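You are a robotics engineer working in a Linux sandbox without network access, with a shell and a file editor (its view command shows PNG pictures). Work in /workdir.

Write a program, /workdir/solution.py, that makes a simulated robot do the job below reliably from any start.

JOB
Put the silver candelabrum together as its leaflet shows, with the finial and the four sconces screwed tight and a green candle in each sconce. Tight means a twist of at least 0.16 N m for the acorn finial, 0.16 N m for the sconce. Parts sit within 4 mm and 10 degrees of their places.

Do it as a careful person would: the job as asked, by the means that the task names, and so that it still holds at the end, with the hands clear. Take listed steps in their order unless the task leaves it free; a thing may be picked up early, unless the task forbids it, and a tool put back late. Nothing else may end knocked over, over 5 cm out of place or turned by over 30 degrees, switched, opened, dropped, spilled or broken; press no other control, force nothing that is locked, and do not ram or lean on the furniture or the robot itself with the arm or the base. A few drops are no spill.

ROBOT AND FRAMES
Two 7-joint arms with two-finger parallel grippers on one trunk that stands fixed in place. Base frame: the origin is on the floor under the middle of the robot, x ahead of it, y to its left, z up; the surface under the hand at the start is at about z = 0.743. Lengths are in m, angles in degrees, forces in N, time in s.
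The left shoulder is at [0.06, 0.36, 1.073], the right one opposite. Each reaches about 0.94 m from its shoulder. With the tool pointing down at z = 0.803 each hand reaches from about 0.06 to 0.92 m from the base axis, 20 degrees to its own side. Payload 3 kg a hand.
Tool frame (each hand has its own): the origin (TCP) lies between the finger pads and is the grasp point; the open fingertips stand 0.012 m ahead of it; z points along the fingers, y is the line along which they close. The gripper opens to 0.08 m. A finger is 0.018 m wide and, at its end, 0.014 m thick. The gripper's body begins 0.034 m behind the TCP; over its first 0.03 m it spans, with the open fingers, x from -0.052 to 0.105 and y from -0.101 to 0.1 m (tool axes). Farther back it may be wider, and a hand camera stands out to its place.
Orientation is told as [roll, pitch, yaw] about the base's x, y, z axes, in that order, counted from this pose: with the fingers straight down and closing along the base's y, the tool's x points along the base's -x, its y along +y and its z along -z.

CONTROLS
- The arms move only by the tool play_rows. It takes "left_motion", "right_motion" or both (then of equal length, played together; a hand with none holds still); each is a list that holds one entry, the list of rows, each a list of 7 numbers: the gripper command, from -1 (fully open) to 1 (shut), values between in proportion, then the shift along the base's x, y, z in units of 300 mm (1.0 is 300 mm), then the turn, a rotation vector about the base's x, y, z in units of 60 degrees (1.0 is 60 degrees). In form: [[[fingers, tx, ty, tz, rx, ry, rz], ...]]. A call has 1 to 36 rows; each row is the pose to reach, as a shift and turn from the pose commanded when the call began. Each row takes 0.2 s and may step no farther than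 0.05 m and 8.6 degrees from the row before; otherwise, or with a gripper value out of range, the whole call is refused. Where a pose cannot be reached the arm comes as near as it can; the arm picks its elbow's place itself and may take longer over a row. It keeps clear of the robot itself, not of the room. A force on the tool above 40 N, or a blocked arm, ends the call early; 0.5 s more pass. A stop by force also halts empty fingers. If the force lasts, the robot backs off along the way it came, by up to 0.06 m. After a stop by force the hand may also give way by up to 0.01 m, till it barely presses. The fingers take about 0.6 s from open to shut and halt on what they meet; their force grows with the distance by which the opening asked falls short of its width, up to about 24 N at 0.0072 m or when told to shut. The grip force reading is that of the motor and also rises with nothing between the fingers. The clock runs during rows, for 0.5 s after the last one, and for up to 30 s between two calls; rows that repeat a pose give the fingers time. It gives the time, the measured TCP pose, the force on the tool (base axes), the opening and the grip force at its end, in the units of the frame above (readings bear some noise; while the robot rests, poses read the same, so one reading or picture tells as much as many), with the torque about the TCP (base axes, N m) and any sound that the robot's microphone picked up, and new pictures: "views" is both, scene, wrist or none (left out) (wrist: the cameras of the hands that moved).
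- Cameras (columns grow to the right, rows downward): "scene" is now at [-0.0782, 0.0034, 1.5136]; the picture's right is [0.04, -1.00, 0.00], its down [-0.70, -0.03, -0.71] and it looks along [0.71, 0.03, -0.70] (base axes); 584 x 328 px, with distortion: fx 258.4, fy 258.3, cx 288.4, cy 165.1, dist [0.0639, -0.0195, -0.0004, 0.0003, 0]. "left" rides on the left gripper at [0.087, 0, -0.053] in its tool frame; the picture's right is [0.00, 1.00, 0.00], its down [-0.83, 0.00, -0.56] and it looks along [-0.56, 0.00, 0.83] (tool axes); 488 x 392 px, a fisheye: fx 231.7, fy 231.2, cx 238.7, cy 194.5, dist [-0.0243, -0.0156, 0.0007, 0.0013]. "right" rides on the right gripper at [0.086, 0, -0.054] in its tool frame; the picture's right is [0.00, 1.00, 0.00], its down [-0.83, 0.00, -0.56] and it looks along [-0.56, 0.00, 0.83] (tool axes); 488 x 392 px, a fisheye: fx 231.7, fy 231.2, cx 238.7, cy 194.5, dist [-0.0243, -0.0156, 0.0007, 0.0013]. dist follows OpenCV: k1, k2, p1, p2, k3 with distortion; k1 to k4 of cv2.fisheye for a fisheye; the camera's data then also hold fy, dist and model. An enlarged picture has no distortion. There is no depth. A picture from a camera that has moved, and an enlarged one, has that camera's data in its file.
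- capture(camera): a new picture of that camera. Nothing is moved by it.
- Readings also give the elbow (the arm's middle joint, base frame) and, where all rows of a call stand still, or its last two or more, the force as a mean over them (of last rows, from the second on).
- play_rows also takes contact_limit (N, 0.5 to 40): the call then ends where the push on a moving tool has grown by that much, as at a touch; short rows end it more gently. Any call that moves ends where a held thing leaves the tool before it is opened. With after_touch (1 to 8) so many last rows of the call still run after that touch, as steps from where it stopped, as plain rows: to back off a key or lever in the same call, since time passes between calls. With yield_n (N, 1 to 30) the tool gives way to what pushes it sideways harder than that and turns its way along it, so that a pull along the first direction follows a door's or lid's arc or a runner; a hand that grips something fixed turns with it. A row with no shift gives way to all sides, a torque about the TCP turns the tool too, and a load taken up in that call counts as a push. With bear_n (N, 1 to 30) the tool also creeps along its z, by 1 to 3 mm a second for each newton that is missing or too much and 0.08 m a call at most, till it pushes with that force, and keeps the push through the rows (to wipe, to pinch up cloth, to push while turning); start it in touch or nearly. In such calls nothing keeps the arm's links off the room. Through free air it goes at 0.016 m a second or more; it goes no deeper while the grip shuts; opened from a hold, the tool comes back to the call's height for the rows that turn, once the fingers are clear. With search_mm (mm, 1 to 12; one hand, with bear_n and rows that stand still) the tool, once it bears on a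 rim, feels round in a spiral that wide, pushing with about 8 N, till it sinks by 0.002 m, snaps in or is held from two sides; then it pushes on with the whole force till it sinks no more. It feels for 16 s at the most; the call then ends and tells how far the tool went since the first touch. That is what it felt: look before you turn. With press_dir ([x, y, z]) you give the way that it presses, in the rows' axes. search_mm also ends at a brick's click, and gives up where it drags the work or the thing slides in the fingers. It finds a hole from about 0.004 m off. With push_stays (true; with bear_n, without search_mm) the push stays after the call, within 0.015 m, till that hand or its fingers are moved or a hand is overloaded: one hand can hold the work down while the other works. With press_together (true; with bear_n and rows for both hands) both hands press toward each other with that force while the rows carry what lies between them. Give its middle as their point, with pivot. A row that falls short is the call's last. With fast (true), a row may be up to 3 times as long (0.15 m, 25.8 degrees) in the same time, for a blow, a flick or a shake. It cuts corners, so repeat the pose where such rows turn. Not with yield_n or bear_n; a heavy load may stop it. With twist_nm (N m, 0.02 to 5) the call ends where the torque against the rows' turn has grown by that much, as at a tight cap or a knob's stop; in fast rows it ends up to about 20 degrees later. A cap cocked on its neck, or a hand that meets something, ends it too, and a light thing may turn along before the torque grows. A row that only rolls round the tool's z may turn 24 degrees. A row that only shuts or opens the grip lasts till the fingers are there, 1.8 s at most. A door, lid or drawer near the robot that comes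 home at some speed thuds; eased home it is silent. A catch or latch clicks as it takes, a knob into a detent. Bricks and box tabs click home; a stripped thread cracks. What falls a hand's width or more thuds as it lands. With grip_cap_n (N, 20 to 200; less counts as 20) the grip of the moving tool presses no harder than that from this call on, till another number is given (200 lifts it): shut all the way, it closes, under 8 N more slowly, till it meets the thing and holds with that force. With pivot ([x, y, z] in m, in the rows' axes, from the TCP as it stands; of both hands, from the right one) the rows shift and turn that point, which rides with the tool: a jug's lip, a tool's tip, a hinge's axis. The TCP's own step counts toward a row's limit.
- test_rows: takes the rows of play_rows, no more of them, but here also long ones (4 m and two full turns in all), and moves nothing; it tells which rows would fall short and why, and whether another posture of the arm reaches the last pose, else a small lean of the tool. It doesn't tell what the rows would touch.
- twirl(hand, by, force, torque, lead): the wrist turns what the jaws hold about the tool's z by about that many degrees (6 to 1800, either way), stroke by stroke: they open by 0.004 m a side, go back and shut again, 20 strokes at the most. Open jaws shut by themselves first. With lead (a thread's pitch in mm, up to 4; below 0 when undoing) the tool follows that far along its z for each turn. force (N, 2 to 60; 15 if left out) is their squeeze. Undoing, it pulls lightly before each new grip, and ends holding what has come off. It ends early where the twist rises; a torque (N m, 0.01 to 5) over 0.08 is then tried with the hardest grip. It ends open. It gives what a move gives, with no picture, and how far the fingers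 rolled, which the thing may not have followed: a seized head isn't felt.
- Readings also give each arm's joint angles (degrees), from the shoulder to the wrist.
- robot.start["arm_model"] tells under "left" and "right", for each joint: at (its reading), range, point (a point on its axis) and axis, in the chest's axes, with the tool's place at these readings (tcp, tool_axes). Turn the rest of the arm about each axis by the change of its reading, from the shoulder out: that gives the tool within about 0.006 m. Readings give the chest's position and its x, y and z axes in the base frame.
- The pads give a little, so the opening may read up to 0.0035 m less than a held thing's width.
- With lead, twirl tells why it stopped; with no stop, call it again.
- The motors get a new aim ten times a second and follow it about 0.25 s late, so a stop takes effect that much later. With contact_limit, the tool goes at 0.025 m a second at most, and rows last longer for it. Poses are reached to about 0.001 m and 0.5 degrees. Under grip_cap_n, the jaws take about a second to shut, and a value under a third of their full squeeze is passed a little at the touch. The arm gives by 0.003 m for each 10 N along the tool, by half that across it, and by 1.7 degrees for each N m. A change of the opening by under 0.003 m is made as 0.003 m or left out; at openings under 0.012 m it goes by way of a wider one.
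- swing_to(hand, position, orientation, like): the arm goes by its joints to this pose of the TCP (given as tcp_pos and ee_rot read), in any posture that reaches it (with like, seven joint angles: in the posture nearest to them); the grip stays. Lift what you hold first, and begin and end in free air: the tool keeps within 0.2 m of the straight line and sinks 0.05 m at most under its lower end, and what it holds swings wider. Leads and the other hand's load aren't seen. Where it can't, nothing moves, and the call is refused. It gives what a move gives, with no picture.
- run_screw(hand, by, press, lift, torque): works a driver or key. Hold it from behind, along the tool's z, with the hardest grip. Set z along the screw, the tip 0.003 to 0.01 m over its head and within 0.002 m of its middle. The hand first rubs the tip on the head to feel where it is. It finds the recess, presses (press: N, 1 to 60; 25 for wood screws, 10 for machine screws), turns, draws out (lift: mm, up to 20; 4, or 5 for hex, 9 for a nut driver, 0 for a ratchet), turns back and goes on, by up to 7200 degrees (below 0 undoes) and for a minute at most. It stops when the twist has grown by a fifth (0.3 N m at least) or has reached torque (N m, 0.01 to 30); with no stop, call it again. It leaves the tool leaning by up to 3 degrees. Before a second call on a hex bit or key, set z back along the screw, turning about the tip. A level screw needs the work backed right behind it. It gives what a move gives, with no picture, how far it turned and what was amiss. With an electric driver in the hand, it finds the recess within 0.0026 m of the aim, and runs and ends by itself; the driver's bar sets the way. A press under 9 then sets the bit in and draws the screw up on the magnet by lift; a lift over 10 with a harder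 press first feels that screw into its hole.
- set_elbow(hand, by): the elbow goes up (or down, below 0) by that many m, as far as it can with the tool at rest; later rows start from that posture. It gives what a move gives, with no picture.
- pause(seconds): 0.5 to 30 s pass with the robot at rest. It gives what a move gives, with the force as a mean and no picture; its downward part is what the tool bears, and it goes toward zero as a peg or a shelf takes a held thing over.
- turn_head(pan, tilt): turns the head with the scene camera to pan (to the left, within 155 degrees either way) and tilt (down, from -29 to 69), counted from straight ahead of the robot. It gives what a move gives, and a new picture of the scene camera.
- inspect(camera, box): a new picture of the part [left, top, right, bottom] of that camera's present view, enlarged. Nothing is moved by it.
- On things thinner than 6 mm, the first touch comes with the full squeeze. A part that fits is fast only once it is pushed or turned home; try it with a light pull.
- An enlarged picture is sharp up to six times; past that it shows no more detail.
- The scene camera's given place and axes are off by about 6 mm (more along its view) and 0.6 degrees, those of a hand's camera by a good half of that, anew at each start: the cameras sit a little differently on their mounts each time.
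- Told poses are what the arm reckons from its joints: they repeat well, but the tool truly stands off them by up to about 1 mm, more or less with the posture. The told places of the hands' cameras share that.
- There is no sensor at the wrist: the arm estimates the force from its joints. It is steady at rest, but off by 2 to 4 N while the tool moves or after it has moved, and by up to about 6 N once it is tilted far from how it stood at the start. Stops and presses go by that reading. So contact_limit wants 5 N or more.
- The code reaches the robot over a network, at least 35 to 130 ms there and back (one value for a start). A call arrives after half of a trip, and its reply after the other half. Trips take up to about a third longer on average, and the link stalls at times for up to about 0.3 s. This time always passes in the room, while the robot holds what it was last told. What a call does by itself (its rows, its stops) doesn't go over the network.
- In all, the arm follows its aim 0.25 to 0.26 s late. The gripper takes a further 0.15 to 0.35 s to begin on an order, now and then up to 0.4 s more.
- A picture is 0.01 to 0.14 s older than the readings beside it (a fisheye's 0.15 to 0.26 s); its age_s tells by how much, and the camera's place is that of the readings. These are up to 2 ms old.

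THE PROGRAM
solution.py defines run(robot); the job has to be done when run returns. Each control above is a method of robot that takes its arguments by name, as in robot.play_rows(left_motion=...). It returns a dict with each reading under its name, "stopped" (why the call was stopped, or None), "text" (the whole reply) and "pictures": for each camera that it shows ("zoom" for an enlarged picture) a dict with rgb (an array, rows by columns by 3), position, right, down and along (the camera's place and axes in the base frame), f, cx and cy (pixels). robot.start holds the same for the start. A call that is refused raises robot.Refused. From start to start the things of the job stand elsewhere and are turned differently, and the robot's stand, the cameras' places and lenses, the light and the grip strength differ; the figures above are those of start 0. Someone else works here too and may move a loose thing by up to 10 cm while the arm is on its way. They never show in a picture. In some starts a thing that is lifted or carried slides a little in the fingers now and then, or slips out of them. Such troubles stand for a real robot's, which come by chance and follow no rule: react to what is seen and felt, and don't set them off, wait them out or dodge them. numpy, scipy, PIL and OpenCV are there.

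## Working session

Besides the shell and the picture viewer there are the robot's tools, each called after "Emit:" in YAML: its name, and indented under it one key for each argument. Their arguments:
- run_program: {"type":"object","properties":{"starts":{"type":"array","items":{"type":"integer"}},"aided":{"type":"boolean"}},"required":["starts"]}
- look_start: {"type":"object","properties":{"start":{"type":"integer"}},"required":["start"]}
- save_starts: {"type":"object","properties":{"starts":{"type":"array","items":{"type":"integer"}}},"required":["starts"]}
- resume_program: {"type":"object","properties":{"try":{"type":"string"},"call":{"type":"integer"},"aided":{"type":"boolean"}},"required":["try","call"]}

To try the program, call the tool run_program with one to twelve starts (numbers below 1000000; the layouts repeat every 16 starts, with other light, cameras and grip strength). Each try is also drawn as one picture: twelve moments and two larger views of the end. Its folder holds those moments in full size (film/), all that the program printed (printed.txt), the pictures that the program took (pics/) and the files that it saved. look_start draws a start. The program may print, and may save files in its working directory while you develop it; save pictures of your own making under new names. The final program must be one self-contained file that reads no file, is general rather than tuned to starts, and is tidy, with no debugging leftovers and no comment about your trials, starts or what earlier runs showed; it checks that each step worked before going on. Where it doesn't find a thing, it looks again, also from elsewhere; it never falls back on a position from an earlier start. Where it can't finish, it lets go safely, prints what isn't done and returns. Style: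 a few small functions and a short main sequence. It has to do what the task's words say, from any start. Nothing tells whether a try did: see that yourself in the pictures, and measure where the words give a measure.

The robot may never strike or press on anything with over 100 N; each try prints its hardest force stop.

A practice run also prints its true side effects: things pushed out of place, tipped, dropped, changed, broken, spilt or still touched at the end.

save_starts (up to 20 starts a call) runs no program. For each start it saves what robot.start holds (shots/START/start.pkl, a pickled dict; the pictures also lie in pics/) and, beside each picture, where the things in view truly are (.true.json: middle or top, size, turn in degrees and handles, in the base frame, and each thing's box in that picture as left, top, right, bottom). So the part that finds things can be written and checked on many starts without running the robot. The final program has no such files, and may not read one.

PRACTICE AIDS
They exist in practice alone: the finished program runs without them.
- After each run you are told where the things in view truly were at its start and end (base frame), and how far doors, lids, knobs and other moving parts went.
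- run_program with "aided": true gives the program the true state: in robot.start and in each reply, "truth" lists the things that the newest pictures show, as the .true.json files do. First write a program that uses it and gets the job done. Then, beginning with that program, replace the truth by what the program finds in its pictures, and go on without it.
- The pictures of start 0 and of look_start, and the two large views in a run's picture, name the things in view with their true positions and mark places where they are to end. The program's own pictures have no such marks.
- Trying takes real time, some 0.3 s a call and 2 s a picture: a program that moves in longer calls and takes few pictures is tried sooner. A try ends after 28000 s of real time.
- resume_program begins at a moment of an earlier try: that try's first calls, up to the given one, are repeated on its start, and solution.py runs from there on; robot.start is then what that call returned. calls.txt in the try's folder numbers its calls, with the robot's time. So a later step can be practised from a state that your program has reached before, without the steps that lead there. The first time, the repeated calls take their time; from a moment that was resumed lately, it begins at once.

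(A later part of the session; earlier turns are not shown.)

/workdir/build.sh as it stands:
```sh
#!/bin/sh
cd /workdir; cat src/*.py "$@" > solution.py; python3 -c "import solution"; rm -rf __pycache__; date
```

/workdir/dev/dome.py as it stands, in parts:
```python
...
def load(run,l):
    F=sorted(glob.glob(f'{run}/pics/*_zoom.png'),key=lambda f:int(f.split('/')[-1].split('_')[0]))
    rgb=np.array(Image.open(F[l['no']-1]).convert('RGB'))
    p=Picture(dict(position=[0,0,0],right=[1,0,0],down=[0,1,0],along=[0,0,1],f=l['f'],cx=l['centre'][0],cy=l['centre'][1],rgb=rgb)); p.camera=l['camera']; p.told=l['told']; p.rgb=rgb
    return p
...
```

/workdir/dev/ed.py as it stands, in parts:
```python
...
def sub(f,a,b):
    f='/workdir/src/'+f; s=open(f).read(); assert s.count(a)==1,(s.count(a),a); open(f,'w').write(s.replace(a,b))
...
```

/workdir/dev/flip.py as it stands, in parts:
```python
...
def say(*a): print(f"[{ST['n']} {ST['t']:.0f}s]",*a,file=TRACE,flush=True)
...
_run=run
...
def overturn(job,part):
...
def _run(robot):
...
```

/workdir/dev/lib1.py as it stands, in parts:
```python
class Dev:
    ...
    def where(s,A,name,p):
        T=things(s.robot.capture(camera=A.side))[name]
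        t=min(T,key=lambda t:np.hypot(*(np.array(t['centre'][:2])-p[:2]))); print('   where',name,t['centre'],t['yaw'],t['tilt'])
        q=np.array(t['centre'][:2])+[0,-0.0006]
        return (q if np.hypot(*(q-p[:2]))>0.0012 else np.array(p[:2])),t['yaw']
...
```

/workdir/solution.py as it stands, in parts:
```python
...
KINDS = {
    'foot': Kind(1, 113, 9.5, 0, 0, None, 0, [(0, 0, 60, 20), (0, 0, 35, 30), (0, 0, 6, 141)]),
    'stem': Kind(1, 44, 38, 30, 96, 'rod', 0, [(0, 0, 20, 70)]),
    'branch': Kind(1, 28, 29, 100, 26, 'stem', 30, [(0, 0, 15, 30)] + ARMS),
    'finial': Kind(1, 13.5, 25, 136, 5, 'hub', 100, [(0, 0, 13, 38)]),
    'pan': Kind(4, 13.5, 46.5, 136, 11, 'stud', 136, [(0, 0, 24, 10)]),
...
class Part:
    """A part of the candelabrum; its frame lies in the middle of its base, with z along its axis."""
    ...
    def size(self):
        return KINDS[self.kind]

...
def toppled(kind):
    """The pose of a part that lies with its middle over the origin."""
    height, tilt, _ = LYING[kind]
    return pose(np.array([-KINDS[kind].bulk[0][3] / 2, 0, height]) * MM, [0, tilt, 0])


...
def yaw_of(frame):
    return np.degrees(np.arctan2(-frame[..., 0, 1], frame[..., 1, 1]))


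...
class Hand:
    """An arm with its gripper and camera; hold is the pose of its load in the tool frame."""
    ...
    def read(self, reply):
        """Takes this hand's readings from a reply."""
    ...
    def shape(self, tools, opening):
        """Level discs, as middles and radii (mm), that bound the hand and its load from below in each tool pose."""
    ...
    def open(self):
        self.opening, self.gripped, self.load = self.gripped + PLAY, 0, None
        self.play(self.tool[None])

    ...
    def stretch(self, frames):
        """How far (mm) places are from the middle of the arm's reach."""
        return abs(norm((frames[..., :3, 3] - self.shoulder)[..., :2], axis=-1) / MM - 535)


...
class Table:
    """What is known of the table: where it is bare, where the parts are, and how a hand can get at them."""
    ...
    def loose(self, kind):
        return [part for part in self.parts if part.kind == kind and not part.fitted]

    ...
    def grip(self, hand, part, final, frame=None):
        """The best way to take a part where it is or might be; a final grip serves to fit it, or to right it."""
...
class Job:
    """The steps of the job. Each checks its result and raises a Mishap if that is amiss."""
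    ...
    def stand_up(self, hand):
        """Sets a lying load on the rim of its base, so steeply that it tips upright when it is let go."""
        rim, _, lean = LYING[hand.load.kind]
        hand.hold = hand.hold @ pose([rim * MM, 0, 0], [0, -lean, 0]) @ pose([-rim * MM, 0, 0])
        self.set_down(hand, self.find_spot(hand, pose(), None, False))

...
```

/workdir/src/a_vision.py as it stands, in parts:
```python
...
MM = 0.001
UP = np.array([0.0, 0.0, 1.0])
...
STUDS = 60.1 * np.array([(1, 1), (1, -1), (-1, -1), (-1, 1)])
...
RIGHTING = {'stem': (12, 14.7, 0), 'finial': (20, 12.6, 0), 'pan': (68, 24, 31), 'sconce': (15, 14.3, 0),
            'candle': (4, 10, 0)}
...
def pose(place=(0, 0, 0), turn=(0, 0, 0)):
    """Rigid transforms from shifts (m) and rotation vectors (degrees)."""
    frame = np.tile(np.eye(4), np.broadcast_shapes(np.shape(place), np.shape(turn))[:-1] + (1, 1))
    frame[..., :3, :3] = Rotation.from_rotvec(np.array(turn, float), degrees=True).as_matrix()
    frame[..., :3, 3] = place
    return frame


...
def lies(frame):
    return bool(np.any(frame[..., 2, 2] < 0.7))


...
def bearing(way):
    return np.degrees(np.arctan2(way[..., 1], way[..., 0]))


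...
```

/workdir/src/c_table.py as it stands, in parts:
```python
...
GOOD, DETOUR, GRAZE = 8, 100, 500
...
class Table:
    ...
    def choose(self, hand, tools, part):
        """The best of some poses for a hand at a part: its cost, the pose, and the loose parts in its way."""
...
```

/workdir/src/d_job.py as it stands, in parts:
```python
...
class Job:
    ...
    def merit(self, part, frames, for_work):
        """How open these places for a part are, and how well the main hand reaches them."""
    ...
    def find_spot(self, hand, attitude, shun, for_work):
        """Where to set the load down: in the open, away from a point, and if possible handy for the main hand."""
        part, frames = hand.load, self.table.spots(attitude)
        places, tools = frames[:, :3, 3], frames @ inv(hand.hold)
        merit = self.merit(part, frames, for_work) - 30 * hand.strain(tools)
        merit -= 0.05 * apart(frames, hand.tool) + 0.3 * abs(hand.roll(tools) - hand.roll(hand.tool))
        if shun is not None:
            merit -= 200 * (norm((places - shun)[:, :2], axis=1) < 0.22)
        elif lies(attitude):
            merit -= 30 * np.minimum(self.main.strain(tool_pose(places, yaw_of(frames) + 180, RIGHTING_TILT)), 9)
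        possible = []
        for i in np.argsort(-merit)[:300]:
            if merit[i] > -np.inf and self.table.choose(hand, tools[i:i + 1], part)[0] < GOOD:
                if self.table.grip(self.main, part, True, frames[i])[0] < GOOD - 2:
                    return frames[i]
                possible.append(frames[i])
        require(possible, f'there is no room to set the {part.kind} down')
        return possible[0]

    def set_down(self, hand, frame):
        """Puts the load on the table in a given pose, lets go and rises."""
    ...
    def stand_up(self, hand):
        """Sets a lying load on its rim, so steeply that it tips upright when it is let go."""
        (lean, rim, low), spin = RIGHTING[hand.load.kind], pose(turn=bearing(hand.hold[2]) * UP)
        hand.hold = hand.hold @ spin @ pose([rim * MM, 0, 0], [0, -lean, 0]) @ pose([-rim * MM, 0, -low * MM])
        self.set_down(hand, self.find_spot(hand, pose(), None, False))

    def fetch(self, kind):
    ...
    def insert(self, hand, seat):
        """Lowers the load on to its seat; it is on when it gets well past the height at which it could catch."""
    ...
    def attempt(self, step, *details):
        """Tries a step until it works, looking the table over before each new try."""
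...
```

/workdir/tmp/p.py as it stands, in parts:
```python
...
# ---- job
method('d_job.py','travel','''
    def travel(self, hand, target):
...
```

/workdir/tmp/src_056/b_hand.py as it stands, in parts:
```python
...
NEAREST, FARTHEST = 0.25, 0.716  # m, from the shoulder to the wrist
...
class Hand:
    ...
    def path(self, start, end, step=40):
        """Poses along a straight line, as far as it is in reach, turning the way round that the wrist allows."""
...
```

```bash
cd /workdir && cat src/b_hand.py; cat dev/flip.py; cat dev/spot.py; ls runs | tail -20
```

```text
# ---------------------------------------------------------------- the hands

DOWN = np.diag([-1.0, 1, -1, 1])
SQUEEZE = 8.5  # how much less than a part's width gives the full grip
TOUCH = 9  # N: a push that counts as a touch
NEAREST, FARTHEST = 0.25, 0.716  # m, from the shoulder to the wrist


def block(xs, ys, zs):
    """Points that fill a box."""
    sides = [np.linspace(low, high, int((high - low) / 14) + 2) for low, high in (xs, ys, zs)]
    return np.stack(np.meshgrid(*sides), -1).reshape(-1, 3)


FINGER = np.vstack([block((-9, 9), (0, 15), (-6, 12)), block((-10, 10), (4, 27), (-30, -14))])
PALM = np.vstack([block((-26, 26), (-103, 103), (-60, -35)), block((-52, -26), (-15, 15), (-85, -43)),
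                  block((72, 105), (-15, 15), (-54, -41))])


def tool_pose(place, yaw, tilt=0):
    """Fingers down and turned by yaw; tilt leans the hand so that its camera rises."""
    return pose(place, np.multiply.outer(yaw, UP)) @ pose(turn=np.multiply.outer(tilt, [0, 1, 0])) @ DOWN


class Hand:
    """An arm with its gripper and camera; hold is the pose of its load in the tool frame."""

    def __init__(self, robot, side):
        self.robot, self.side = robot, side
        self.sign = 1 if side == 'left' else -1
        self.shoulder = np.add(robot.start['chest position'], [0.06, 0.36 * self.sign, 0])
        self.rest = tool_pose(self.shoulder + [0.33, 0.14 * self.sign, 0.03], 0)
        self.lens = self.read(robot.start)['pictures'][side]
        self.mount = inv(self.tool) @ Picture(self.lens).told
        self.fix, self.calibrated = np.eye(4), False
        self.opening, self.load, self.hold, self.gripped = 80.0, None, None, 0

    def read(self, reply):
        """Takes this hand's readings from a reply."""
        self.tcp = np.array(reply[self.side + '_tcp_pos'])
        turn = Rotation.from_euler('xyz', reply[self.side + '_ee_rot'], degrees=True)
        self.tool = pose(self.tcp, turn.as_rotvec(degrees=True)) @ DOWN
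        self.width = reply[self.side + '_grip_width'] / MM
        self.push, self.torque = reply[self.side + '_ft_force'][2], reply[self.side + '_moment'][2]
        self.joints = reply[self.side + '_joint angles']
        self.stopped = reply.get('stopped') or ''
        return reply

    def wrists(self, tools):
        """Where the wrist joint stands for these tool poses."""
        way = carry(inv(tools), self.shoulder[None]) * [1, 1, 0]
        return carry(tools, 0.088 * way / norm(way, axis=2, keepdims=True) - 0.207 * UP)[:, 0]

    def shape(self, tools, opening):
        """Level discs, as middles and radii (mm), that bound the hand and its load from below in each tool pose."""
        finger = FINGER + [0, max(opening, self.gripped) / 2, 0]
        points = carry(tools, np.vstack([PALM, finger, finger * [1, -1, 1]]) * MM)
        wrists = self.wrists(tools)
        inward = self.sign * np.cross(wrists - tools[:, :3, 3], tools[:, :3, 2])
        forearms = wrists + 0.12 * (self.shoulder + 0.1 * UP - wrists)
        joints = np.stack([wrists, wrists + 0.85 * inward, forearms, tools[:, :3, 3] - 0.14 * tools[:, :3, 2]], 1)
        sizes = np.r_[np.zeros(points.shape[1]), 60, 55, 55, 48]
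        points = np.hstack([points, joints - sizes[-4:, None] * MM * UP])
        if self.load:
            bottoms, radii = cylinders(self.load.kind, tools @ self.hold, 0)
            points, sizes = np.hstack([points, bottoms]), np.r_[sizes, radii]
        return points, sizes

    def roll(self, tools):
        """How far these tool poses are turned from the middle of the last joint's range."""
        return wrap(yaw_of(tools) - bearing(tools[..., :3, 3] - self.shoulder) + 45 * self.sign)

    def strain(self, tools):
        """How hard these tool poses are for the arm; infinite where they are out of reach."""
        way = self.wrists(tools) - self.shoulder
        reach = norm(way, axis=1)
        ahead, lean, up = (pose(turn=-np.outer(bearing(way), UP)) @ tools)[:, :3, 2].T
        forearm = np.arcsin(-way[:, 2] / reach) + np.arccos(np.minimum((reach ** 2 + 0.0476) / (0.7856 * reach), 1))
        bend = np.degrees(np.arctan2(-up, ahead) - forearm) - 12
        roll = abs(self.roll(tools)) + 40 * abs(lean)
        strain = np.maximum([3 * abs(lean), (roll - 135) / 30, -bend / 15, 60 * (reach - 0.7)], 0).sum(0)
        possible = (reach > NEAREST) & (reach < FARTHEST) & (roll < 152) & (bend > -27) & (abs(lean) < 0.45)
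        return np.where(possible, strain, np.inf)

    def path(self, start, end, step=40):
        """Poses along a straight line, as far as it is in reach, turning the way round that the wrist allows."""
        ends = np.array([start, end])
        yaws = self.roll(ends) + bearing(ends[:, :3, 3] - self.shoulder) - 45 * self.sign
        ends = np.column_stack([ends[:, :3, 3], yaws, turn_of(pose(turn=-np.outer(yaws, UP)) @ ends @ DOWN)])
        change = ends[1] - ends[0]
        way = np.linspace(*ends, int(max(norm(change[:3]) / (step * MM), norm(change[3:]) / 8)) + 2)
        tools = pose(way[:, :3], np.outer(way[:, 3], UP)) @ pose(turn=way[:, 4:]) @ DOWN
        arms = self.wrists(tools) - self.shoulder
        spans = np.sqrt(np.clip(norm(arms, axis=1), NEAREST, FARTHEST) ** 2 - arms[:, 2] ** 2)
        return pose(arms * np.outer(spans / norm(arms[:, :2], axis=1) - 1, [1, 1, 0])) @ tools

    def play(self, tools, **options):
        """Goes through some poses and watches the load; tells why it was stopped, if it was."""
        shifts, turns = (tools[:, :3, 3] - self.tcp) / 0.3, turn_of(tools @ inv(self.tool)) / 60
        rows = [[1 - self.opening / 40, *shift, *turn] for shift, turn in zip(shifts.tolist(), turns.tolist())]
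        self.read(self.robot.play_rows(**{self.side + '_motion': [rows]}, **options))
        if self.load and (abs(self.width - self.gripped) > 2.5 or 'left the tool' in self.stopped):
            raise Mishap(f'the {self.load.kind} has slipped')
        return self.stopped

    def move(self, target, step=40, **options):
        """Goes to a pose by steps of so many mm, makes up a small miss in free air, and tells whether it got there."""
        most = 34 if options else 20
        for _ in range(6):
            way = self.path(self.tool, target, step)[1:]
            last = len(way) <= most
            stopped = self.play(np.vstack([way, way[-1:], way[-1:]]) if last else way[:most], **options)
            if stopped or last and (self.push > TOUCH or not 2.5 < apart(self.tool, way[-1]) < 6):
                break
        return apart(self.tool, target) < 3 and norm(turn_of(inv(target) @ self.tool)) < 2

    def above(self, target):
        """How many mm higher than a pose the tool is."""
        return (self.tcp[2] - target[2, 3]) / MM

    def lower(self, target, step=5):
        """Lines up over a pose and sinks to it slowly, stopping at a touch."""
        self.move(raised(target, self.above(target)))
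        return self.move(target, step, contact_limit=TOUCH)

    def bear(self, force, **options):
        """Presses down on the spot."""
        self.play(np.array([self.tool] * 8), bear_n=force, press_dir=[0, 0, -1], **options)

    def settle(self, target):
        """Sinks to a pose, or until the load bears on something."""
        bias = self.push
        if not self.lower(target, 2):
            self.bear(max(bias + 4, 2))

    def twist(self, angle, **options):
        """Turns the tool clockwise about the vertical, and tells how far it got."""
        before = self.roll(self.tool)
        angles = np.linspace(0, angle, int(abs(angle) / 18) + 2)[1:]
        self.play(pose(self.tcp, -np.outer(angles, UP)) @ pose(-self.tcp) @ self.tool, fast=True, **options)
        return before - self.roll(self.tool)

    def unwind(self):
        """Raises the elbow when it has drifted to one side; a twisted or locked arm is reset, high above the table."""
        if abs(self.joints[2]) > 30 and abs(self.joints[1]) > 12 and not self.load:
            self.read(self.robot.set_elbow(hand=self.side, by=0.2))
        (swing, _, twist, bend, _, _, roll), here = self.joints, self.tool
        if abs(swing) > 160 or bend < 25 or abs(twist) > 90 and not self.load:
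            self.move(raised(here, -self.above(self.rest)))
            orientation = Rotation.from_matrix((self.tool @ DOWN)[:3, :3]).as_euler('xyz', degrees=True)
            with suppress(self.robot.Refused):
                self.read(self.robot.swing_to(
                    hand=self.side, position=self.tcp.tolist(), orientation=orientation.tolist(),
                    like=[float(bearing(self.tcp - self.shoulder)), 10, 0, 110, 0, 70, roll]))
            self.move(here)

    def close(self, part, squeeze=SQUEEZE):
        """Grips a part, asking for so many mm less than its width; fingers that lose it then do not snap shut."""
        self.opening, self.gripped = max(part.size.width - squeeze, 0), part.size.width
        self.play(self.tool[None])
        if part.awkward:
            self.gripped = np.clip(self.width, self.gripped - 2, self.gripped + 22)
        require(abs(self.width - self.gripped) < 2.5, f'the fingers missed the {part.kind}')

    def open(self):
        self.opening, self.gripped, self.load = self.gripped + PLAY, 0, None
        self.play(self.tool[None])

    def look(self, point, radius):
        """An enlarged picture of what lies within so many mm of a point."""
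        seen = carry(inv(self.tool @ self.mount @ self.fix), point[None])[0]
        angle = np.arctan2(norm(seen[:2]), seen[2])
        angle *= np.polyval([*self.lens['dist'][::-1], 1], angle ** 2)
        middle = [self.lens['cx'], self.lens['cy']] + self.lens['f'] * angle * seen[:2] / norm(seen[:2])
        half = np.clip(self.lens['f'] * np.arctan2(radius * MM, norm(seen)), 36, 132)
        middle = np.clip(middle, half, np.array(self.lens['rgb'].shape[1::-1]) - half)
        reply = self.robot.inspect(camera=self.side, box=np.r_[middle - half, middle + half].tolist())
        return Picture(reply['pictures']['zoom'], self.fix)

    def view(self, name, frame, margin):
        """A picture of a whole outline."""
        points = EDGES[name]
        radius = (norm(points[:, :3] - points[:, :3].mean(0), axis=1) + points[:, 3]).max() / MM
        return self.look(middle_of(name, frame), radius + margin)

    def aimed(self, tools, point, slant=0):
        """Tool poses shifted sideways, so that the camera looks down on a point at a slant."""
        way = point - (tools @ self.mount @ self.fix)[..., :3, 3]
        back = np.cross(tools[..., :3, 1], UP) * np.tan(np.radians(slant)) * way[..., 2:]
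        return pose((way + back) * [1, 1, 0]) @ tools

    def stretch(self, frames):
        """How far (mm) places are from the middle of the arm's reach."""
        return abs(norm((frames[..., :3, 3] - self.shoulder)[..., :2], axis=-1) / MM - 535)


# ================================================================ development hooks
import pickle, time, sys
np.set_printoptions(suppress=True, linewidth=200)
LOG=[]; ST=dict(n=0,t=0,truth=None,pic=0,quiet=0)
def say(*a): print(f"[{ST['n']} {ST['t']:.0f}s]",*a,file=TRACE,flush=True)
class Spy:
    def __init__(s,robot): s.r=robot; s.start=robot.start; s.Refused=robot.Refused
    def __getattr__(s,name):
        f=getattr(s.r,name)
        def call(**k):
            ST['n']+=1; r=f(**k); ST['t']=r.get('time_s',ST['t'])
            if 'time_s' in r and 'left_tcp_pos' in r: 
                ST['last']=r; h=k.get('hand') or ('left' if 'left_motion' in k else 'right')
                print(ST['n'],name[:5],h[0],np.round(r[h+'_tcp_pos'],3),np.round(r[h+'_ee_rot']).astype(int),np.round(r[h+'_joint angles']).astype(int),r[h+'_ft_force'],r[h+'_grip_width'],file=JOINTS,flush=True)
            if name=='inspect': ST['truth']=r.get('truth'); ST['pic']+=1; r['pictures']['zoom']['no']=ST['pic']
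            if name=='twirl': say('  twirl',r.get('fingers rolled'),r['right_moment'],r['right_ft_force'],r['right_tcp_pos'])
            if 'search_mm' in k: say('  SEARCH',[l for l in r['text'].split('\n') if not l.startswith(('left','right','chest','head','time'))])
            if r.get('stopped') and 'torque asked' not in r['stopped']: say('  STOP',name,r['stopped'][-60:] if 'force' not in r['stopped'] else r['stopped'],r['left_ft_force'],r['right_ft_force'])
            if r.get('heard'): say('  HEARD',r['heard'])
            return r
        return call
def hook(cls,name):
    def deco(g):
        f=getattr(cls,name); setattr(cls,name,lambda *a,**k:g(f,*a,**k))
    return deco
@hook(Picture,'__init__')
def _(f,s,shot,*a): f(s,shot,*a); s.no=shot.get('no')
def true_error(name,frame):
    kind={'collar':'foot','rod':'foot','hub':'branch'}.get(name,name.split()[-1])
    if kind=='stud': return ''
    T=[t for t in ST['truth'] or [] if t['name'].split()[-1]==kind]
    if not T: return ''
    c=carry(frame,UP[None]*MM*{'foot':70.5,'stem':35,'branch':22,'finial':19,'pan':5,'sconce':19,'candle':50}[kind])[0]
    t=min(T,key=lambda t:norm(t['centre']-c))
    return f"err {((c-t['centre'])/MM).round(1)} tilt {t['tilt']}"
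_fit=fit
def fit(pictures,name,guess,spread,*a,**k):
    frame,score=_fit(pictures,name,guess,spread,*a,**k)
    if not ST['quiet']:
        p=pictures[0]; LOG.append(dict(no=p.no,name=name,guess=guess,frame=frame,score=score,camera=p.camera,told=p.told,f=p.f,centre=p.centre,spread=spread,axes=a,truth=ST['truth'],by=sys._getframe(1).f_code.co_name))
        if LOG[-1]['by']!='calibrate': say(f"  #{p.no} {name} {score:.2f} d {((frame-guess)[:3,3]/MM).round(1)} {norm(turn_of(frame@inv(guess))):.1f}",true_error(name,frame))
    return frame,score
_solve=solve_mount
def solve_mount(*a):
    r=_solve(*a); say('  mount',(r[0][:3,3]/MM).round(1),turn_of(r[0]).round(2),r[1].round(4),round(r[2],2)); return r
@hook(Table,'search')
def _(f,*a,**k):
    ST['quiet']=1
    try: return f(*a,**k)
    finally: ST['quiet']=0
@hook(Table,'chart')
def _(f,s,P):
    f(s,P); LOG.append(dict(name='chart',pics=[dict(no=p.no,camera=p.camera,told=p.told,f=p.f,centre=p.centre) for p in P],level=s.level,bare=s.bare,heights=s.heights,axes=s.axes,edge=s.grid[0,0]@s.axes[:3,0]/MM+10,parts=[(p.kind,p.frame) for p in s.parts]))
@hook(Job,'survey')
def _(f,s):
    f(s); z=[t['foot_top_z'][0] for t in s.robot.start.get('truth',[]) if 'foot' in t['name']]
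    say('SURVEY',round(s.table.level,4),z,len(s.table.parts),' '.join(f"{'L'*lies(p.frame)}{p.kind[:2]}{p.frame[:2,3].round(3)}" for p in s.table.parts if not p.fitted))
@hook(Job,'approach')
def _(f,s,part,*a):
    h,t=f(s,part,*a); say(f"PICK {h.side} {part.kind} {t[:3,3].round(3)} y{wrap(yaw_of(t)-bearing(t[:3,3]-h.shoulder)):.0f} t{np.degrees(np.arccos(min(1,-t[2,2]))):.0f}"); return h,t
@hook(Job,'find_spot')
def _(f,*a): r=f(*a); say('SPOT',r[:3,3].round(3)); return r
@hook(Job,'insert')
def _(f,s,hand,seat):
    try: return f(s,hand,seat)
    finally: say('INSERT',hand.load.kind,(((hand.tool@hand.hold)-seat)[:3,3]/MM).round(1),ST['last'][hand.side+'_ft_force'],'w',round(hand.width,1))
@hook(Hand,'move')
def _(f,s,target,*a,**k):
    r=f(s,target,*a,**k)
    if not r: say('  SHORT',s.side,target[:3,3].round(3),((s.tool-target)[:3,3]/MM).round(1),turn_of(inv(target)@s.tool).round(1),ST['last'][s.side+'_joint angles'])
    return r
@hook(Mishap,'__init__')
def _(f,s,*a): f(s,*a); say('MISHAP',*a)
_run=run
def run(robot):
    global TRACE,JOINTS
    JOINTS=open('joints.txt','w')
    TRACE=open('trace.txt','w')
    try: _run(Spy(robot))
    finally: pickle.dump(LOG,open('log.pkl','wb'))
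def held(s,tag):
    name={'branch':'hub'}.get(s.load.kind,s.load.kind); g=s.tool@s.hold; p=s.view(name,g,14)
    LOG.append(dict(no=p.no,name=name,guess=g,frame=g,score=0,camera=p.camera,told=p.told,f=p.f,centre=p.centre,tool=s.tool,truth=ST['truth'],by=tag))
    say(f"  #{p.no} {tag} {name}",true_error(name,g),'w',round(s.width,1))
@hook(Hand,'twist')
def _(f,s,a,**k): r=f(s,a,**k); ST['turned']=r; return r
@hook(Hand,'open')
def _(f,s):
    t,w=s.torque,s.width; f(s)
    if ST.pop('turned',0)>0: ST['tw'].append(f"{t-s.torque:.2f}/{w:.1f}")
@hook(Job,'tighten')
def _(f,s,h,part):
    k=part.kind; ST['tw']=[]; p=h.tcp
    try: f(s,h,part)
    finally: say('TIGHT',k,len(ST['tw']),((h.tcp-p)/MM).round(1),' '.join(ST['tw']))
@hook(Hand,'play')
def _(f,s,tools,**k):
    b=s.tool
    try: return f(s,tools,**k)
    finally: LOG.append(dict(name='play',n=ST['n'],side=s.side,before=b,target=tools[-1],got=s.tool,k=k,stop=s.stopped))
@hook(Hand,'unwind')
def _(f,s):
    j=s.joints; f(s)
    if abs(j[2])>90 or j[3]<25 or abs(j[0])>160: say('SWING',s.side,j,s.joints)
@hook(Job,'seated')
def _(f,s,k,seat):
    n=len(LOG); r=f(s,k,seat); say('SEATED',k,r is not None,*[f"{l['score']:.2f}" for l in LOG[n:] if 'score' in l]); return r
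@hook(Job,'overview')
def _(f,s): ST['all']={}; return f(s)
@hook(Hand,'look')
def _(f,*a):
    r=f(*a)
    for t in ST['truth'] or []: ST.setdefault('all',{})[tuple(t['centre'])]=t
    return r
@hook(Job,'survey')
def _(f,s):
    f(s); T=[t for t in ST['all'].values() if t['name'].split()[-1] in KINDS]
    if not T: return
    mid=lambda p:carry(p.frame,UP[None]*MM*max(b[3] for b in p.size.bulk)/2)[0]
    near=lambda p,t:p.kind==t['name'].split()[-1] and norm(mid(p)-t['centre'])<.014
    for t in T:
        m=[p for p in s.table.parts if near(p,t)]
        if not m or t['tilt']>4: say('ODD',t['name'].split()[-1],t['centre'][:2],'z',round((t['centre'][2]-s.table.level)*1e3),'tilt',t['tilt'],['missed','standing','lying'][len(m) and 1+lies(m[0].frame)],f"#{ST['pic']}")
    for p in s.table.parts:
        if not any(near(p,t) for t in T): say('PHANTOM','L'*lies(p.frame)+p.kind,mid(p)[:2].round(3))

def pans_true(job,where):
    job.main.look(where,60)
    return [(np.round(t['centre'],3).tolist(),t['tilt']) for t in ST['truth'] if 'pan' in t['name'] and norm((t['centre']-where)[:2])<.12]
def overturn(job,part):
    hand=job.main
    if job.table.grip(hand,part,True)[0]>GOOD: job.set_aside(job.pick(part,job.hands,False))
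    FITTING_TILTS['pan']=[-26]
    try: job.pick(part,[hand],True)
    finally: del FITTING_TILTS['pan']
    spin=pose(turn=bearing(hand.hold[2])*UP)
    hand.hold=hand.hold@spin@pose([.03,0,0],[0,-112,0])@pose([.037,0,-.029])
    job.set_down(hand,job.find_spot(hand,pose(),None,False))
    say('OVERTURNED',part.frame[:3,3].round(3),pans_true(job,part.frame[:3,3]))
@hook(Job,'stand_up')
def _(f,s,h):
    p=h.load; say('STANDUP w',h.width); f(s,h); say('STOOD',p.frame[:3,3].round(3),pans_true(s,p.frame[:3,3]))
def _run(robot):
    job=Job(robot)
    def turn():
        overturn(job,min(job.table.loose('pan'),key=lambda p:job.table.grip(job.main,p,True)[0]))
    def right():
        L=[p for p in job.table.loose('pan') if any('pan' in t['name'] and t['tilt']>20 and norm((t['centre']-p.frame[:3,3])[:2])<.02 for t in ST['all'].values())]
        say('UPTURNED',len(L))
        if L:
            old=job.table.loose; job.table.loose=lambda k:L
            try: job.set_aside(job.fetch('pan'))
            finally: job.table.loose=old
    for i in range(3):
        job.attempt(turn); job.tries=1; job.survey(); job.attempt(right)
import sys,pickle,time; sys.path.insert(0,'.'); sys.dont_write_bytecode=True
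from solution import *
np.set_printoptions(suppress=True,precision=3)
L=pickle.load(open(f'runs/{sys.argv[1]}/log.pkl','rb')); c=[l for l in L if l['name']=='chart'][0]
class R: start=pickle.load(open('shots/300/start.pkl','rb'))
job=Job(R); T=job.table=Table(yaw_of(c['axes']),c['edge']); T.bare,T.heights,T.level=c['bare'],c['heights'],c['level']; T.parts=[Part(*p) for p in c['parts']]
if yaw_of(T.axes)>20: job.main=Hand(R,'left')
else: job.main=Hand(R,'right')
h=job.main; p=T.loose('pan')[0]; p.frame=p.frame@toppled('pan'); tool=T.grip(h,p,True)[1]
h.load,h.hold=p,inv(tool)@p.frame; h.tool=tool
lean,rim,low=RIGHTING['pan']
h.hold=h.hold@pose(turn=bearing(h.hold[2])*UP)@pose([rim*MM,0,0],[0,-lean,0])@pose([-rim*MM,0,-low*MM])
F=T.spots(pose()); tools=F@inv(h.hold); m=job.merit(p,F,False)-30*h.strain(tools)
print('finite',np.isfinite(m).sum()); t=time.time(); ok=[]
for n,i in enumerate(np.argsort(-m)[:np.isfinite(m).sum()]):
    if T.choose(h,tools[i:i+1],p)[0]<GOOD: ok.append((n,round(m[i]),F[i][:2,3]))
print(len(ok),ok[:6],time.time()-t)
056_start61012
056_start61013
056_start61014
056_start61015
057_start61009
058_start61016
058_start61017
058_start61018
058_start61019
058_start730001
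058_start730002
058_start730003
058_start730004
059_start61018
060_start52004
060_start61018
061_start52004
061_start61014
061_start61016
061_start61018
```

```bash
cd /workdir && cat dev/ed.py && python3 - <<'E'
import sys; sys.path.insert(0,'dev')
from ed import sub
sub('d_job.py','''        for i in np.argsort(-merit)[:300]:
            if merit[i] > -np.inf and self.table.choose(hand, tools[i:i + 1], part)[0] < GOOD:
''','''        for rank, i in enumerate(np.argsort(-merit)[:3000]):
            if merit[i] == -np.inf or possible and rank >= 300:
                break
            if self.table.choose(hand, tools[i:i + 1], part)[0] < GOOD:
''')
sub('d_job.py','''        (lean, rim, low), spin = RIGHTING[hand.load.kind], pose(turn=bearing(hand.hold[2]) * UP)
        hand.hold = hand.hold @ spin @ pose([rim * MM, 0, 0], [0, -lean, 0]) @ pose([-rim * MM, 0, -low * MM])
        self.set_down(hand, self.find_spot(hand, pose(), None, False))
''','''        (lean, rim, low), hold = RIGHTING[hand.load.kind], hand.hold
        tipping = pose([rim * MM, 0, 0], [0, -lean, 0]) @ pose([-rim * MM, 0, -low * MM])
        hand.hold = hold @ pose(turn=bearing(hold[2]) * UP) @ tipping
        try:
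            spot = self.find_spot(hand, pose(), None, False)
        except Mishap:
            hand.hold = hold
            raise
        self.set_down(hand, spot)
''')
E
./build.sh; grep -n "SURVEY\|MISHAP\|STOP\|STOOD\|OVERT" runs/061_start52004/trace.txt | cut -c1-420 | head -30; grep -n "STOP\|STOOD" runs/061_start610*/trace.txt | cut -c1-250
```

```text
import re
def sub(f,a,b):
    f='/workdir/src/'+f; s=open(f).read(); assert s.count(a)==1,(s.count(a),a); open(f,'w').write(s.replace(a,b))
def method(f,name,new):
    """replace a def (method or function) by new text"""
    f='/workdir/src/'+f; s=open(f).read()
    m=re.search(r'^( *)def '+name+r'\(.*\n(?:(?:\1 .*)?\n)*',s,re.M); assert m,name
    body=m.group(0); tail=body[len(body.rstrip('\n')):]
    open(f,'w').write(s[:m.start()]+(new.strip('\n')+tail if new else '')+s[m.end():])
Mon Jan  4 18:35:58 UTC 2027
3:[27 41s] SURVEY 0.7476 [0.748] 16 fo[0.517 0.513] pa[0.414 0.432] pa[0.585 0.417] pa[0.646 0.463] pa[0.63  0.602] sc[0.599 0.35 ] sc[0.548 0.291] sc[0.704 0.421] sc[0.752 0.457] br[0.437 0.734] st[0.355 0.568] ca[0.74  0.319] ca[0.69  0.287] ca[0.588 0.224] ca[0.639 0.255] fi[0.305 0.636]
6:[40 95s] MISHAP there is no room to set the pan down
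7:[41 97s] MISHAP there is no room to set the pan down
8:[42 98s] MISHAP there is no room to set the pan down
9:[43 99s] MISHAP there is no room to set the pan down
10:[44 101s] MISHAP there is no room to set the pan down
11:[45 102s] MISHAP there is no room to set the pan down
12:[46 103s] MISHAP there is no room to set the pan down
13:[47 104s] MISHAP there is no room to set the pan down
14:[48 106s] MISHAP there is no room to set the pan down
15:[49 107s] MISHAP there is no room to set the pan down
16:[50 108s] MISHAP there is no room to set the pan down
17:[51 110s] MISHAP there is no room to set the pan down
20:[55 120s] MISHAP the pan has slipped
runs/061_start61014/trace.txt:15:[91 213s] STOOD [ 0.171 -0.696  0.73 ] [([0.171, -0.702, 0.735], 0)]
runs/061_start61014/trace.txt:32:[179 396s] STOOD [ 0.137 -0.689  0.73 ] [([0.139, -0.695, 0.735], 0)]
runs/061_start61014/trace.txt:40:[221 472s]   STOP play_rows mething outside); the commanded pose is now the measured one [-0.5, 1.3, -0.7] [-1.8, -0.5, 3.4]
runs/061_start61014/trace.txt:51:[266 578s] STOOD [ 0.168 -0.749  0.73 ] [([0.17, -0.755, 0.735], 0)]
runs/061_start61016/trace.txt:24:[128 314s] STOOD [ 0.572 -0.499  0.733] [([0.576, -0.498, 0.736], 0)]
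runs/061_start61016/trace.txt:40:[207 496s] STOOD [ 0.584 -0.437  0.733] [([0.586, -0.435, 0.736], 0)]
runs/061_start61018/trace.txt:15:[85 212s] STOOD [ 0.558 -0.502  0.734] [([0.562, -0.499, 0.739], 0)]
runs/061_start61018/trace.txt:22:[118 276s]   STOP play_rows ng left the tool; the commanded pose is now the measured one [-1.0, -0.3, 0.6] [2.8, -2.1, 1.9]
runs/061_start61018/trace.txt:40:[195 462s] STOOD [ 0.568 -0.406  0.734] [([0.573, -0.41, 0.739], 0)]
runs/061_start61018/trace.txt:64:[321 759s] STOOD [ 0.532 -0.468  0.734] [([0.538, -0.469, 0.739], 0)]
```

```bash
cd /workdir && ls -d runs/*/trace.txt | tail -40 | tr '\n' ' '; cat > dev/spot.py <<'E'
import sys,pickle,time,re,glob; sys.path.insert(0,'.'); sys.dont_write_bytecode=True
from solution import *
np.set_printoptions(suppress=True,precision=3)
class R: start=pickle.load(open('shots/300/start.pkl','rb'))
K={k[:2]:k for k in KINDS}
for d in sorted(sum((glob.glob(f'runs/{a}') for a in sys.argv[1:]),[])):
    try: L=pickle.load(open(f'{d}/log.pkl','rb'))
    except Exception: continue
    c=[l for l in L if l['name']=='chart'][0]
    tr=open(f'{d}/trace.txt').read().split('\n')
    line=[l for l in tr if 'SURVEY' in l][0]
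    parts=[Part(K[k],pose([*map(float,v.split()),c['level']])) for k,v in re.findall(r' (\w\w)\[([^\]]*)\]',line)]
    sp=[l for l in tr if 'SPOT' in l]
    if not sp: continue
    spot=np.array(sp[0].split('[')[-1].strip(']').split(),float)
    for p in parts:
        if p.kind in('foot','stem','branch','finial'): p.frame=pose(spot+p.size.level*MM*UP); p.fitted=True
    job=Job(R); T=job.table=Table(yaw_of(c['axes']),c['edge']); T.bare,T.heights,T.level=c['bare'],c['heights'],c['level']; T.parts=parts
    if T.bare.shape!=T.grid.shape[:2]: T.grid=T.grid[:len(T.bare)]; T.bare=T.bare[:len(T.grid)]; T.heights=T.heights[:len(T.grid)]
    job.main=Hand(R,'left' if yaw_of(T.axes)>20 else 'right')
    h=job.main; p=min(T.loose('pan'),key=lambda p:h.stretch(p.frame)); p.frame=p.frame@toppled('pan'); cost,tool,_=T.grip(h,p,True)
    if tool is None: print(d,'no grip'); continue
    h.load,h.hold=p,inv(tool)@p.frame; h.tool=tool
    job.set_down=lambda hand,spot: print(d,round(yaw_of(T.axes)),round(cost),spot[:2,3],round(time.time()-t,1))
    t=time.time()
    try: job.stand_up(h)
    except Mishap as m: print(d,round(yaw_of(T.axes)),m,round(time.time()-t,1))
E
python3 dev/spot.py '05[0-5]*' '04[5-9]*' 2>&1 | tail -50
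```

```text
runs/042_start390/trace.txt runs/043_start304/trace.txt runs/043_start306/trace.txt runs/043_start307/trace.txt runs/043_start311/trace.txt runs/043_start312/trace.txt runs/043_start313/trace.txt runs/043_start314/trace.txt runs/043_start315/trace.txt runs/043_start373/trace.txt runs/043_start390/trace.txt runs/047_start400/trace.txt runs/047_start401/trace.txt runs/047_start402/trace.txt runs/047_start403/trace.txt runs/047_start404/trace.txt runs/047_start405/trace.txt runs/047_start406/trace.txt runs/047_start407/trace.txt runs/047_start415/trace.txt runs/047_start420/trace.txt runs/047_start421/trace.txt runs/047_start422/trace.txt runs/053_start314/trace.txt runs/053_start373/trace.txt runs/053_start405/trace.txt runs/053_start420/trace.txt runs/053_start52004/trace.txt runs/053_start52011/trace.txt runs/055_start406/trace.txt runs/055_start421/trace.txt runs/055_start52011/trace.txt runs/057_start61009/trace.txt runs/059_start61018/trace.txt runs/060_start52004/trace.txt runs/060_start61018/trace.txt runs/061_start52004/trace.txt runs/061_start61014/trace.txt runs/061_start61016/trace.txt runs/061_start61018/trace.txt runs/047_start400 4 there is no room to set the pan down 0.1
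runs/047_start401 4 there is no room to set the pan down 0.1
runs/047_start402 -1 there is no room to set the pan down 0.1
runs/047_start403 -6 4 [ 0.554 -0.306] 0.1
runs/047_start404 -4 there is no room to set the pan down 0.2
runs/047_start405 1 there is no room to set the pan down 0.1
runs/047_start406 -5 5 [ 0.557 -0.273] 0.1
runs/047_start407 -4 5 [ 0.554 -0.345] 0.2
runs/047_start415 6 there is no room to set the pan down 0.1
runs/047_start420 -3 there is no room to set the pan down 0.2
runs/047_start421 2 there is no room to set the pan down 0.1
runs/047_start422 -4 5 [ 0.551 -0.291] 0.1
runs/053_start314 -4 there is no room to set the pan down 0.2
runs/053_start373 47 107 [0.272 0.666] 0.1
runs/053_start405 1 there is no room to set the pan down 0.1
runs/053_start420 -3 2 [ 0.544 -0.352] 0.1
runs/053_start52004 42 107 [0.284 0.64 ] 0.1
runs/053_start52011 -5 2 [ 0.535 -0.329] 0.1
runs/055_start406 -5 5 [ 0.547 -0.317] 0.1
runs/055_start421 2 there is no room to set the pan down 0.1
runs/055_start52011 -5 2 [ 0.545 -0.351] 0.1
```

```bash
cd /workdir && python3 - <<'E'
import sys; sys.path.insert(0,'dev')
from ed import sub
sub('b_hand.py','''        possible = (reach > NEAREST) & (reach < FARTHEST) & (roll < 152) & (bend > -27) & (abs(lean) < 0.45)
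        return np.where(possible, strain, np.inf)
''','''        possible = (reach > NEAREST) & (reach < FARTHEST) & (roll < 152) & (bend > -27)
        return np.where(possible & ((abs(lean) < 0.45) | (up > -0.2)), strain, np.inf)
''')
E
./build.sh; python3 dev/spot.py '05[0-5]*' '04[3-9]*' 2>&1 | tail -50
```

```text
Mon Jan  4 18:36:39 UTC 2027
runs/043_start304 5 3 [0.634 0.097] 0.1
runs/043_start306 -1 106 [ 0.607 -0.687] 0.2
runs/043_start307 -6 4 [ 0.547 -0.285] 0.1
runs/043_start311 -3 5 [0.585 0.036] 0.1
runs/043_start312 -3 2 [ 0.588 -0.077] 0.1
runs/043_start313 -6 4 [ 0.586 -0.063] 0.3
runs/043_start314 -4 4 [ 0.562 -0.059] 0.3
runs/043_start315 -6 2 [ 0.547 -0.338] 0.1
runs/043_start373 47 107 [0.237 0.703] 0.1
runs/043_start390 -49 5 [ 0.501 -0.493] 0.1
runs/047_start400 4 3 [0.627 0.092] 0.1
runs/047_start401 4 2 [0.578 0.033] 0.1
runs/047_start402 -1 106 [ 0.561 -0.653] 0.3
runs/047_start403 -6 4 [ 0.554 -0.306] 0.1
runs/047_start404 -4 2 [ 0.589 -0.072] 0.1
runs/047_start405 1 4 [ 0.592 -0.258] 0.4
runs/047_start406 -5 5 [ 0.557 -0.273] 0.1
runs/047_start407 -4 5 [0.629 0.032] 0.2
runs/047_start415 6 3 [0.589 0.086] 0.1
runs/047_start420 -3 2 [ 0.608 -0.076] 0.1
runs/047_start421 2 4 [ 0.612 -0.667] 0.3
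runs/047_start422 -4 5 [ 0.619 -0.004] 0.1
runs/053_start314 -4 4 [ 0.583 -0.064] 0.3
runs/053_start373 47 107 [0.272 0.666] 0.1
runs/053_start405 1 4 [ 0.617 -0.665] 0.2
runs/053_start420 -3 2 [ 0.544 -0.352] 0.1
runs/053_start52004 42 107 [0.284 0.64 ] 0.1
runs/053_start52011 -5 2 [ 0.535 -0.329] 0.1
runs/055_start406 -5 5 [ 0.547 -0.317] 0.1
runs/055_start421 2 4 [ 0.588 -0.653] 0.4
runs/055_start52011 -5 2 [ 0.545 -0.351] 0.1
```

```bash
cd /workdir && python3 - <<'E'
s=open('dev/flip.py').read()
i=s.index('def _run(robot):\n    job=Job(robot)')
s=s[:i]+'''def _run(robot):
    job=Job(robot)
    def turn():
        L=[p for p in job.table.loose('pan') if not lies(p.frame) and not getattr(p,'done',0)]
        p=min(L,key=lambda p:job.table.grip(job.main,p,True)[0]); overturn(job,p); p.done=1
    job.attempt(job.place_foot)
    for k in ('stem','branch'): job.attempt(job.mount,k,(0,0))
    for stud in STUDS[:3]:
        job.attempt(turn)
        L=[p for p in job.table.loose('pan') if getattr(p,'done',0)]
        old=job.table.loose
        job.table.loose=lambda k:[p for p in old(k) if p in L or lies(p.frame)] or old(k)
        say('MOUNTED',job.attempt(job.mount,'pan',stud))
        job.table.loose=old
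    job.attempt(job.withdraw)
'''
open('dev/flip.py','w').write(s)
E
./build.sh dev/flip.py
```

```text
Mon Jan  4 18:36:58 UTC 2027
```

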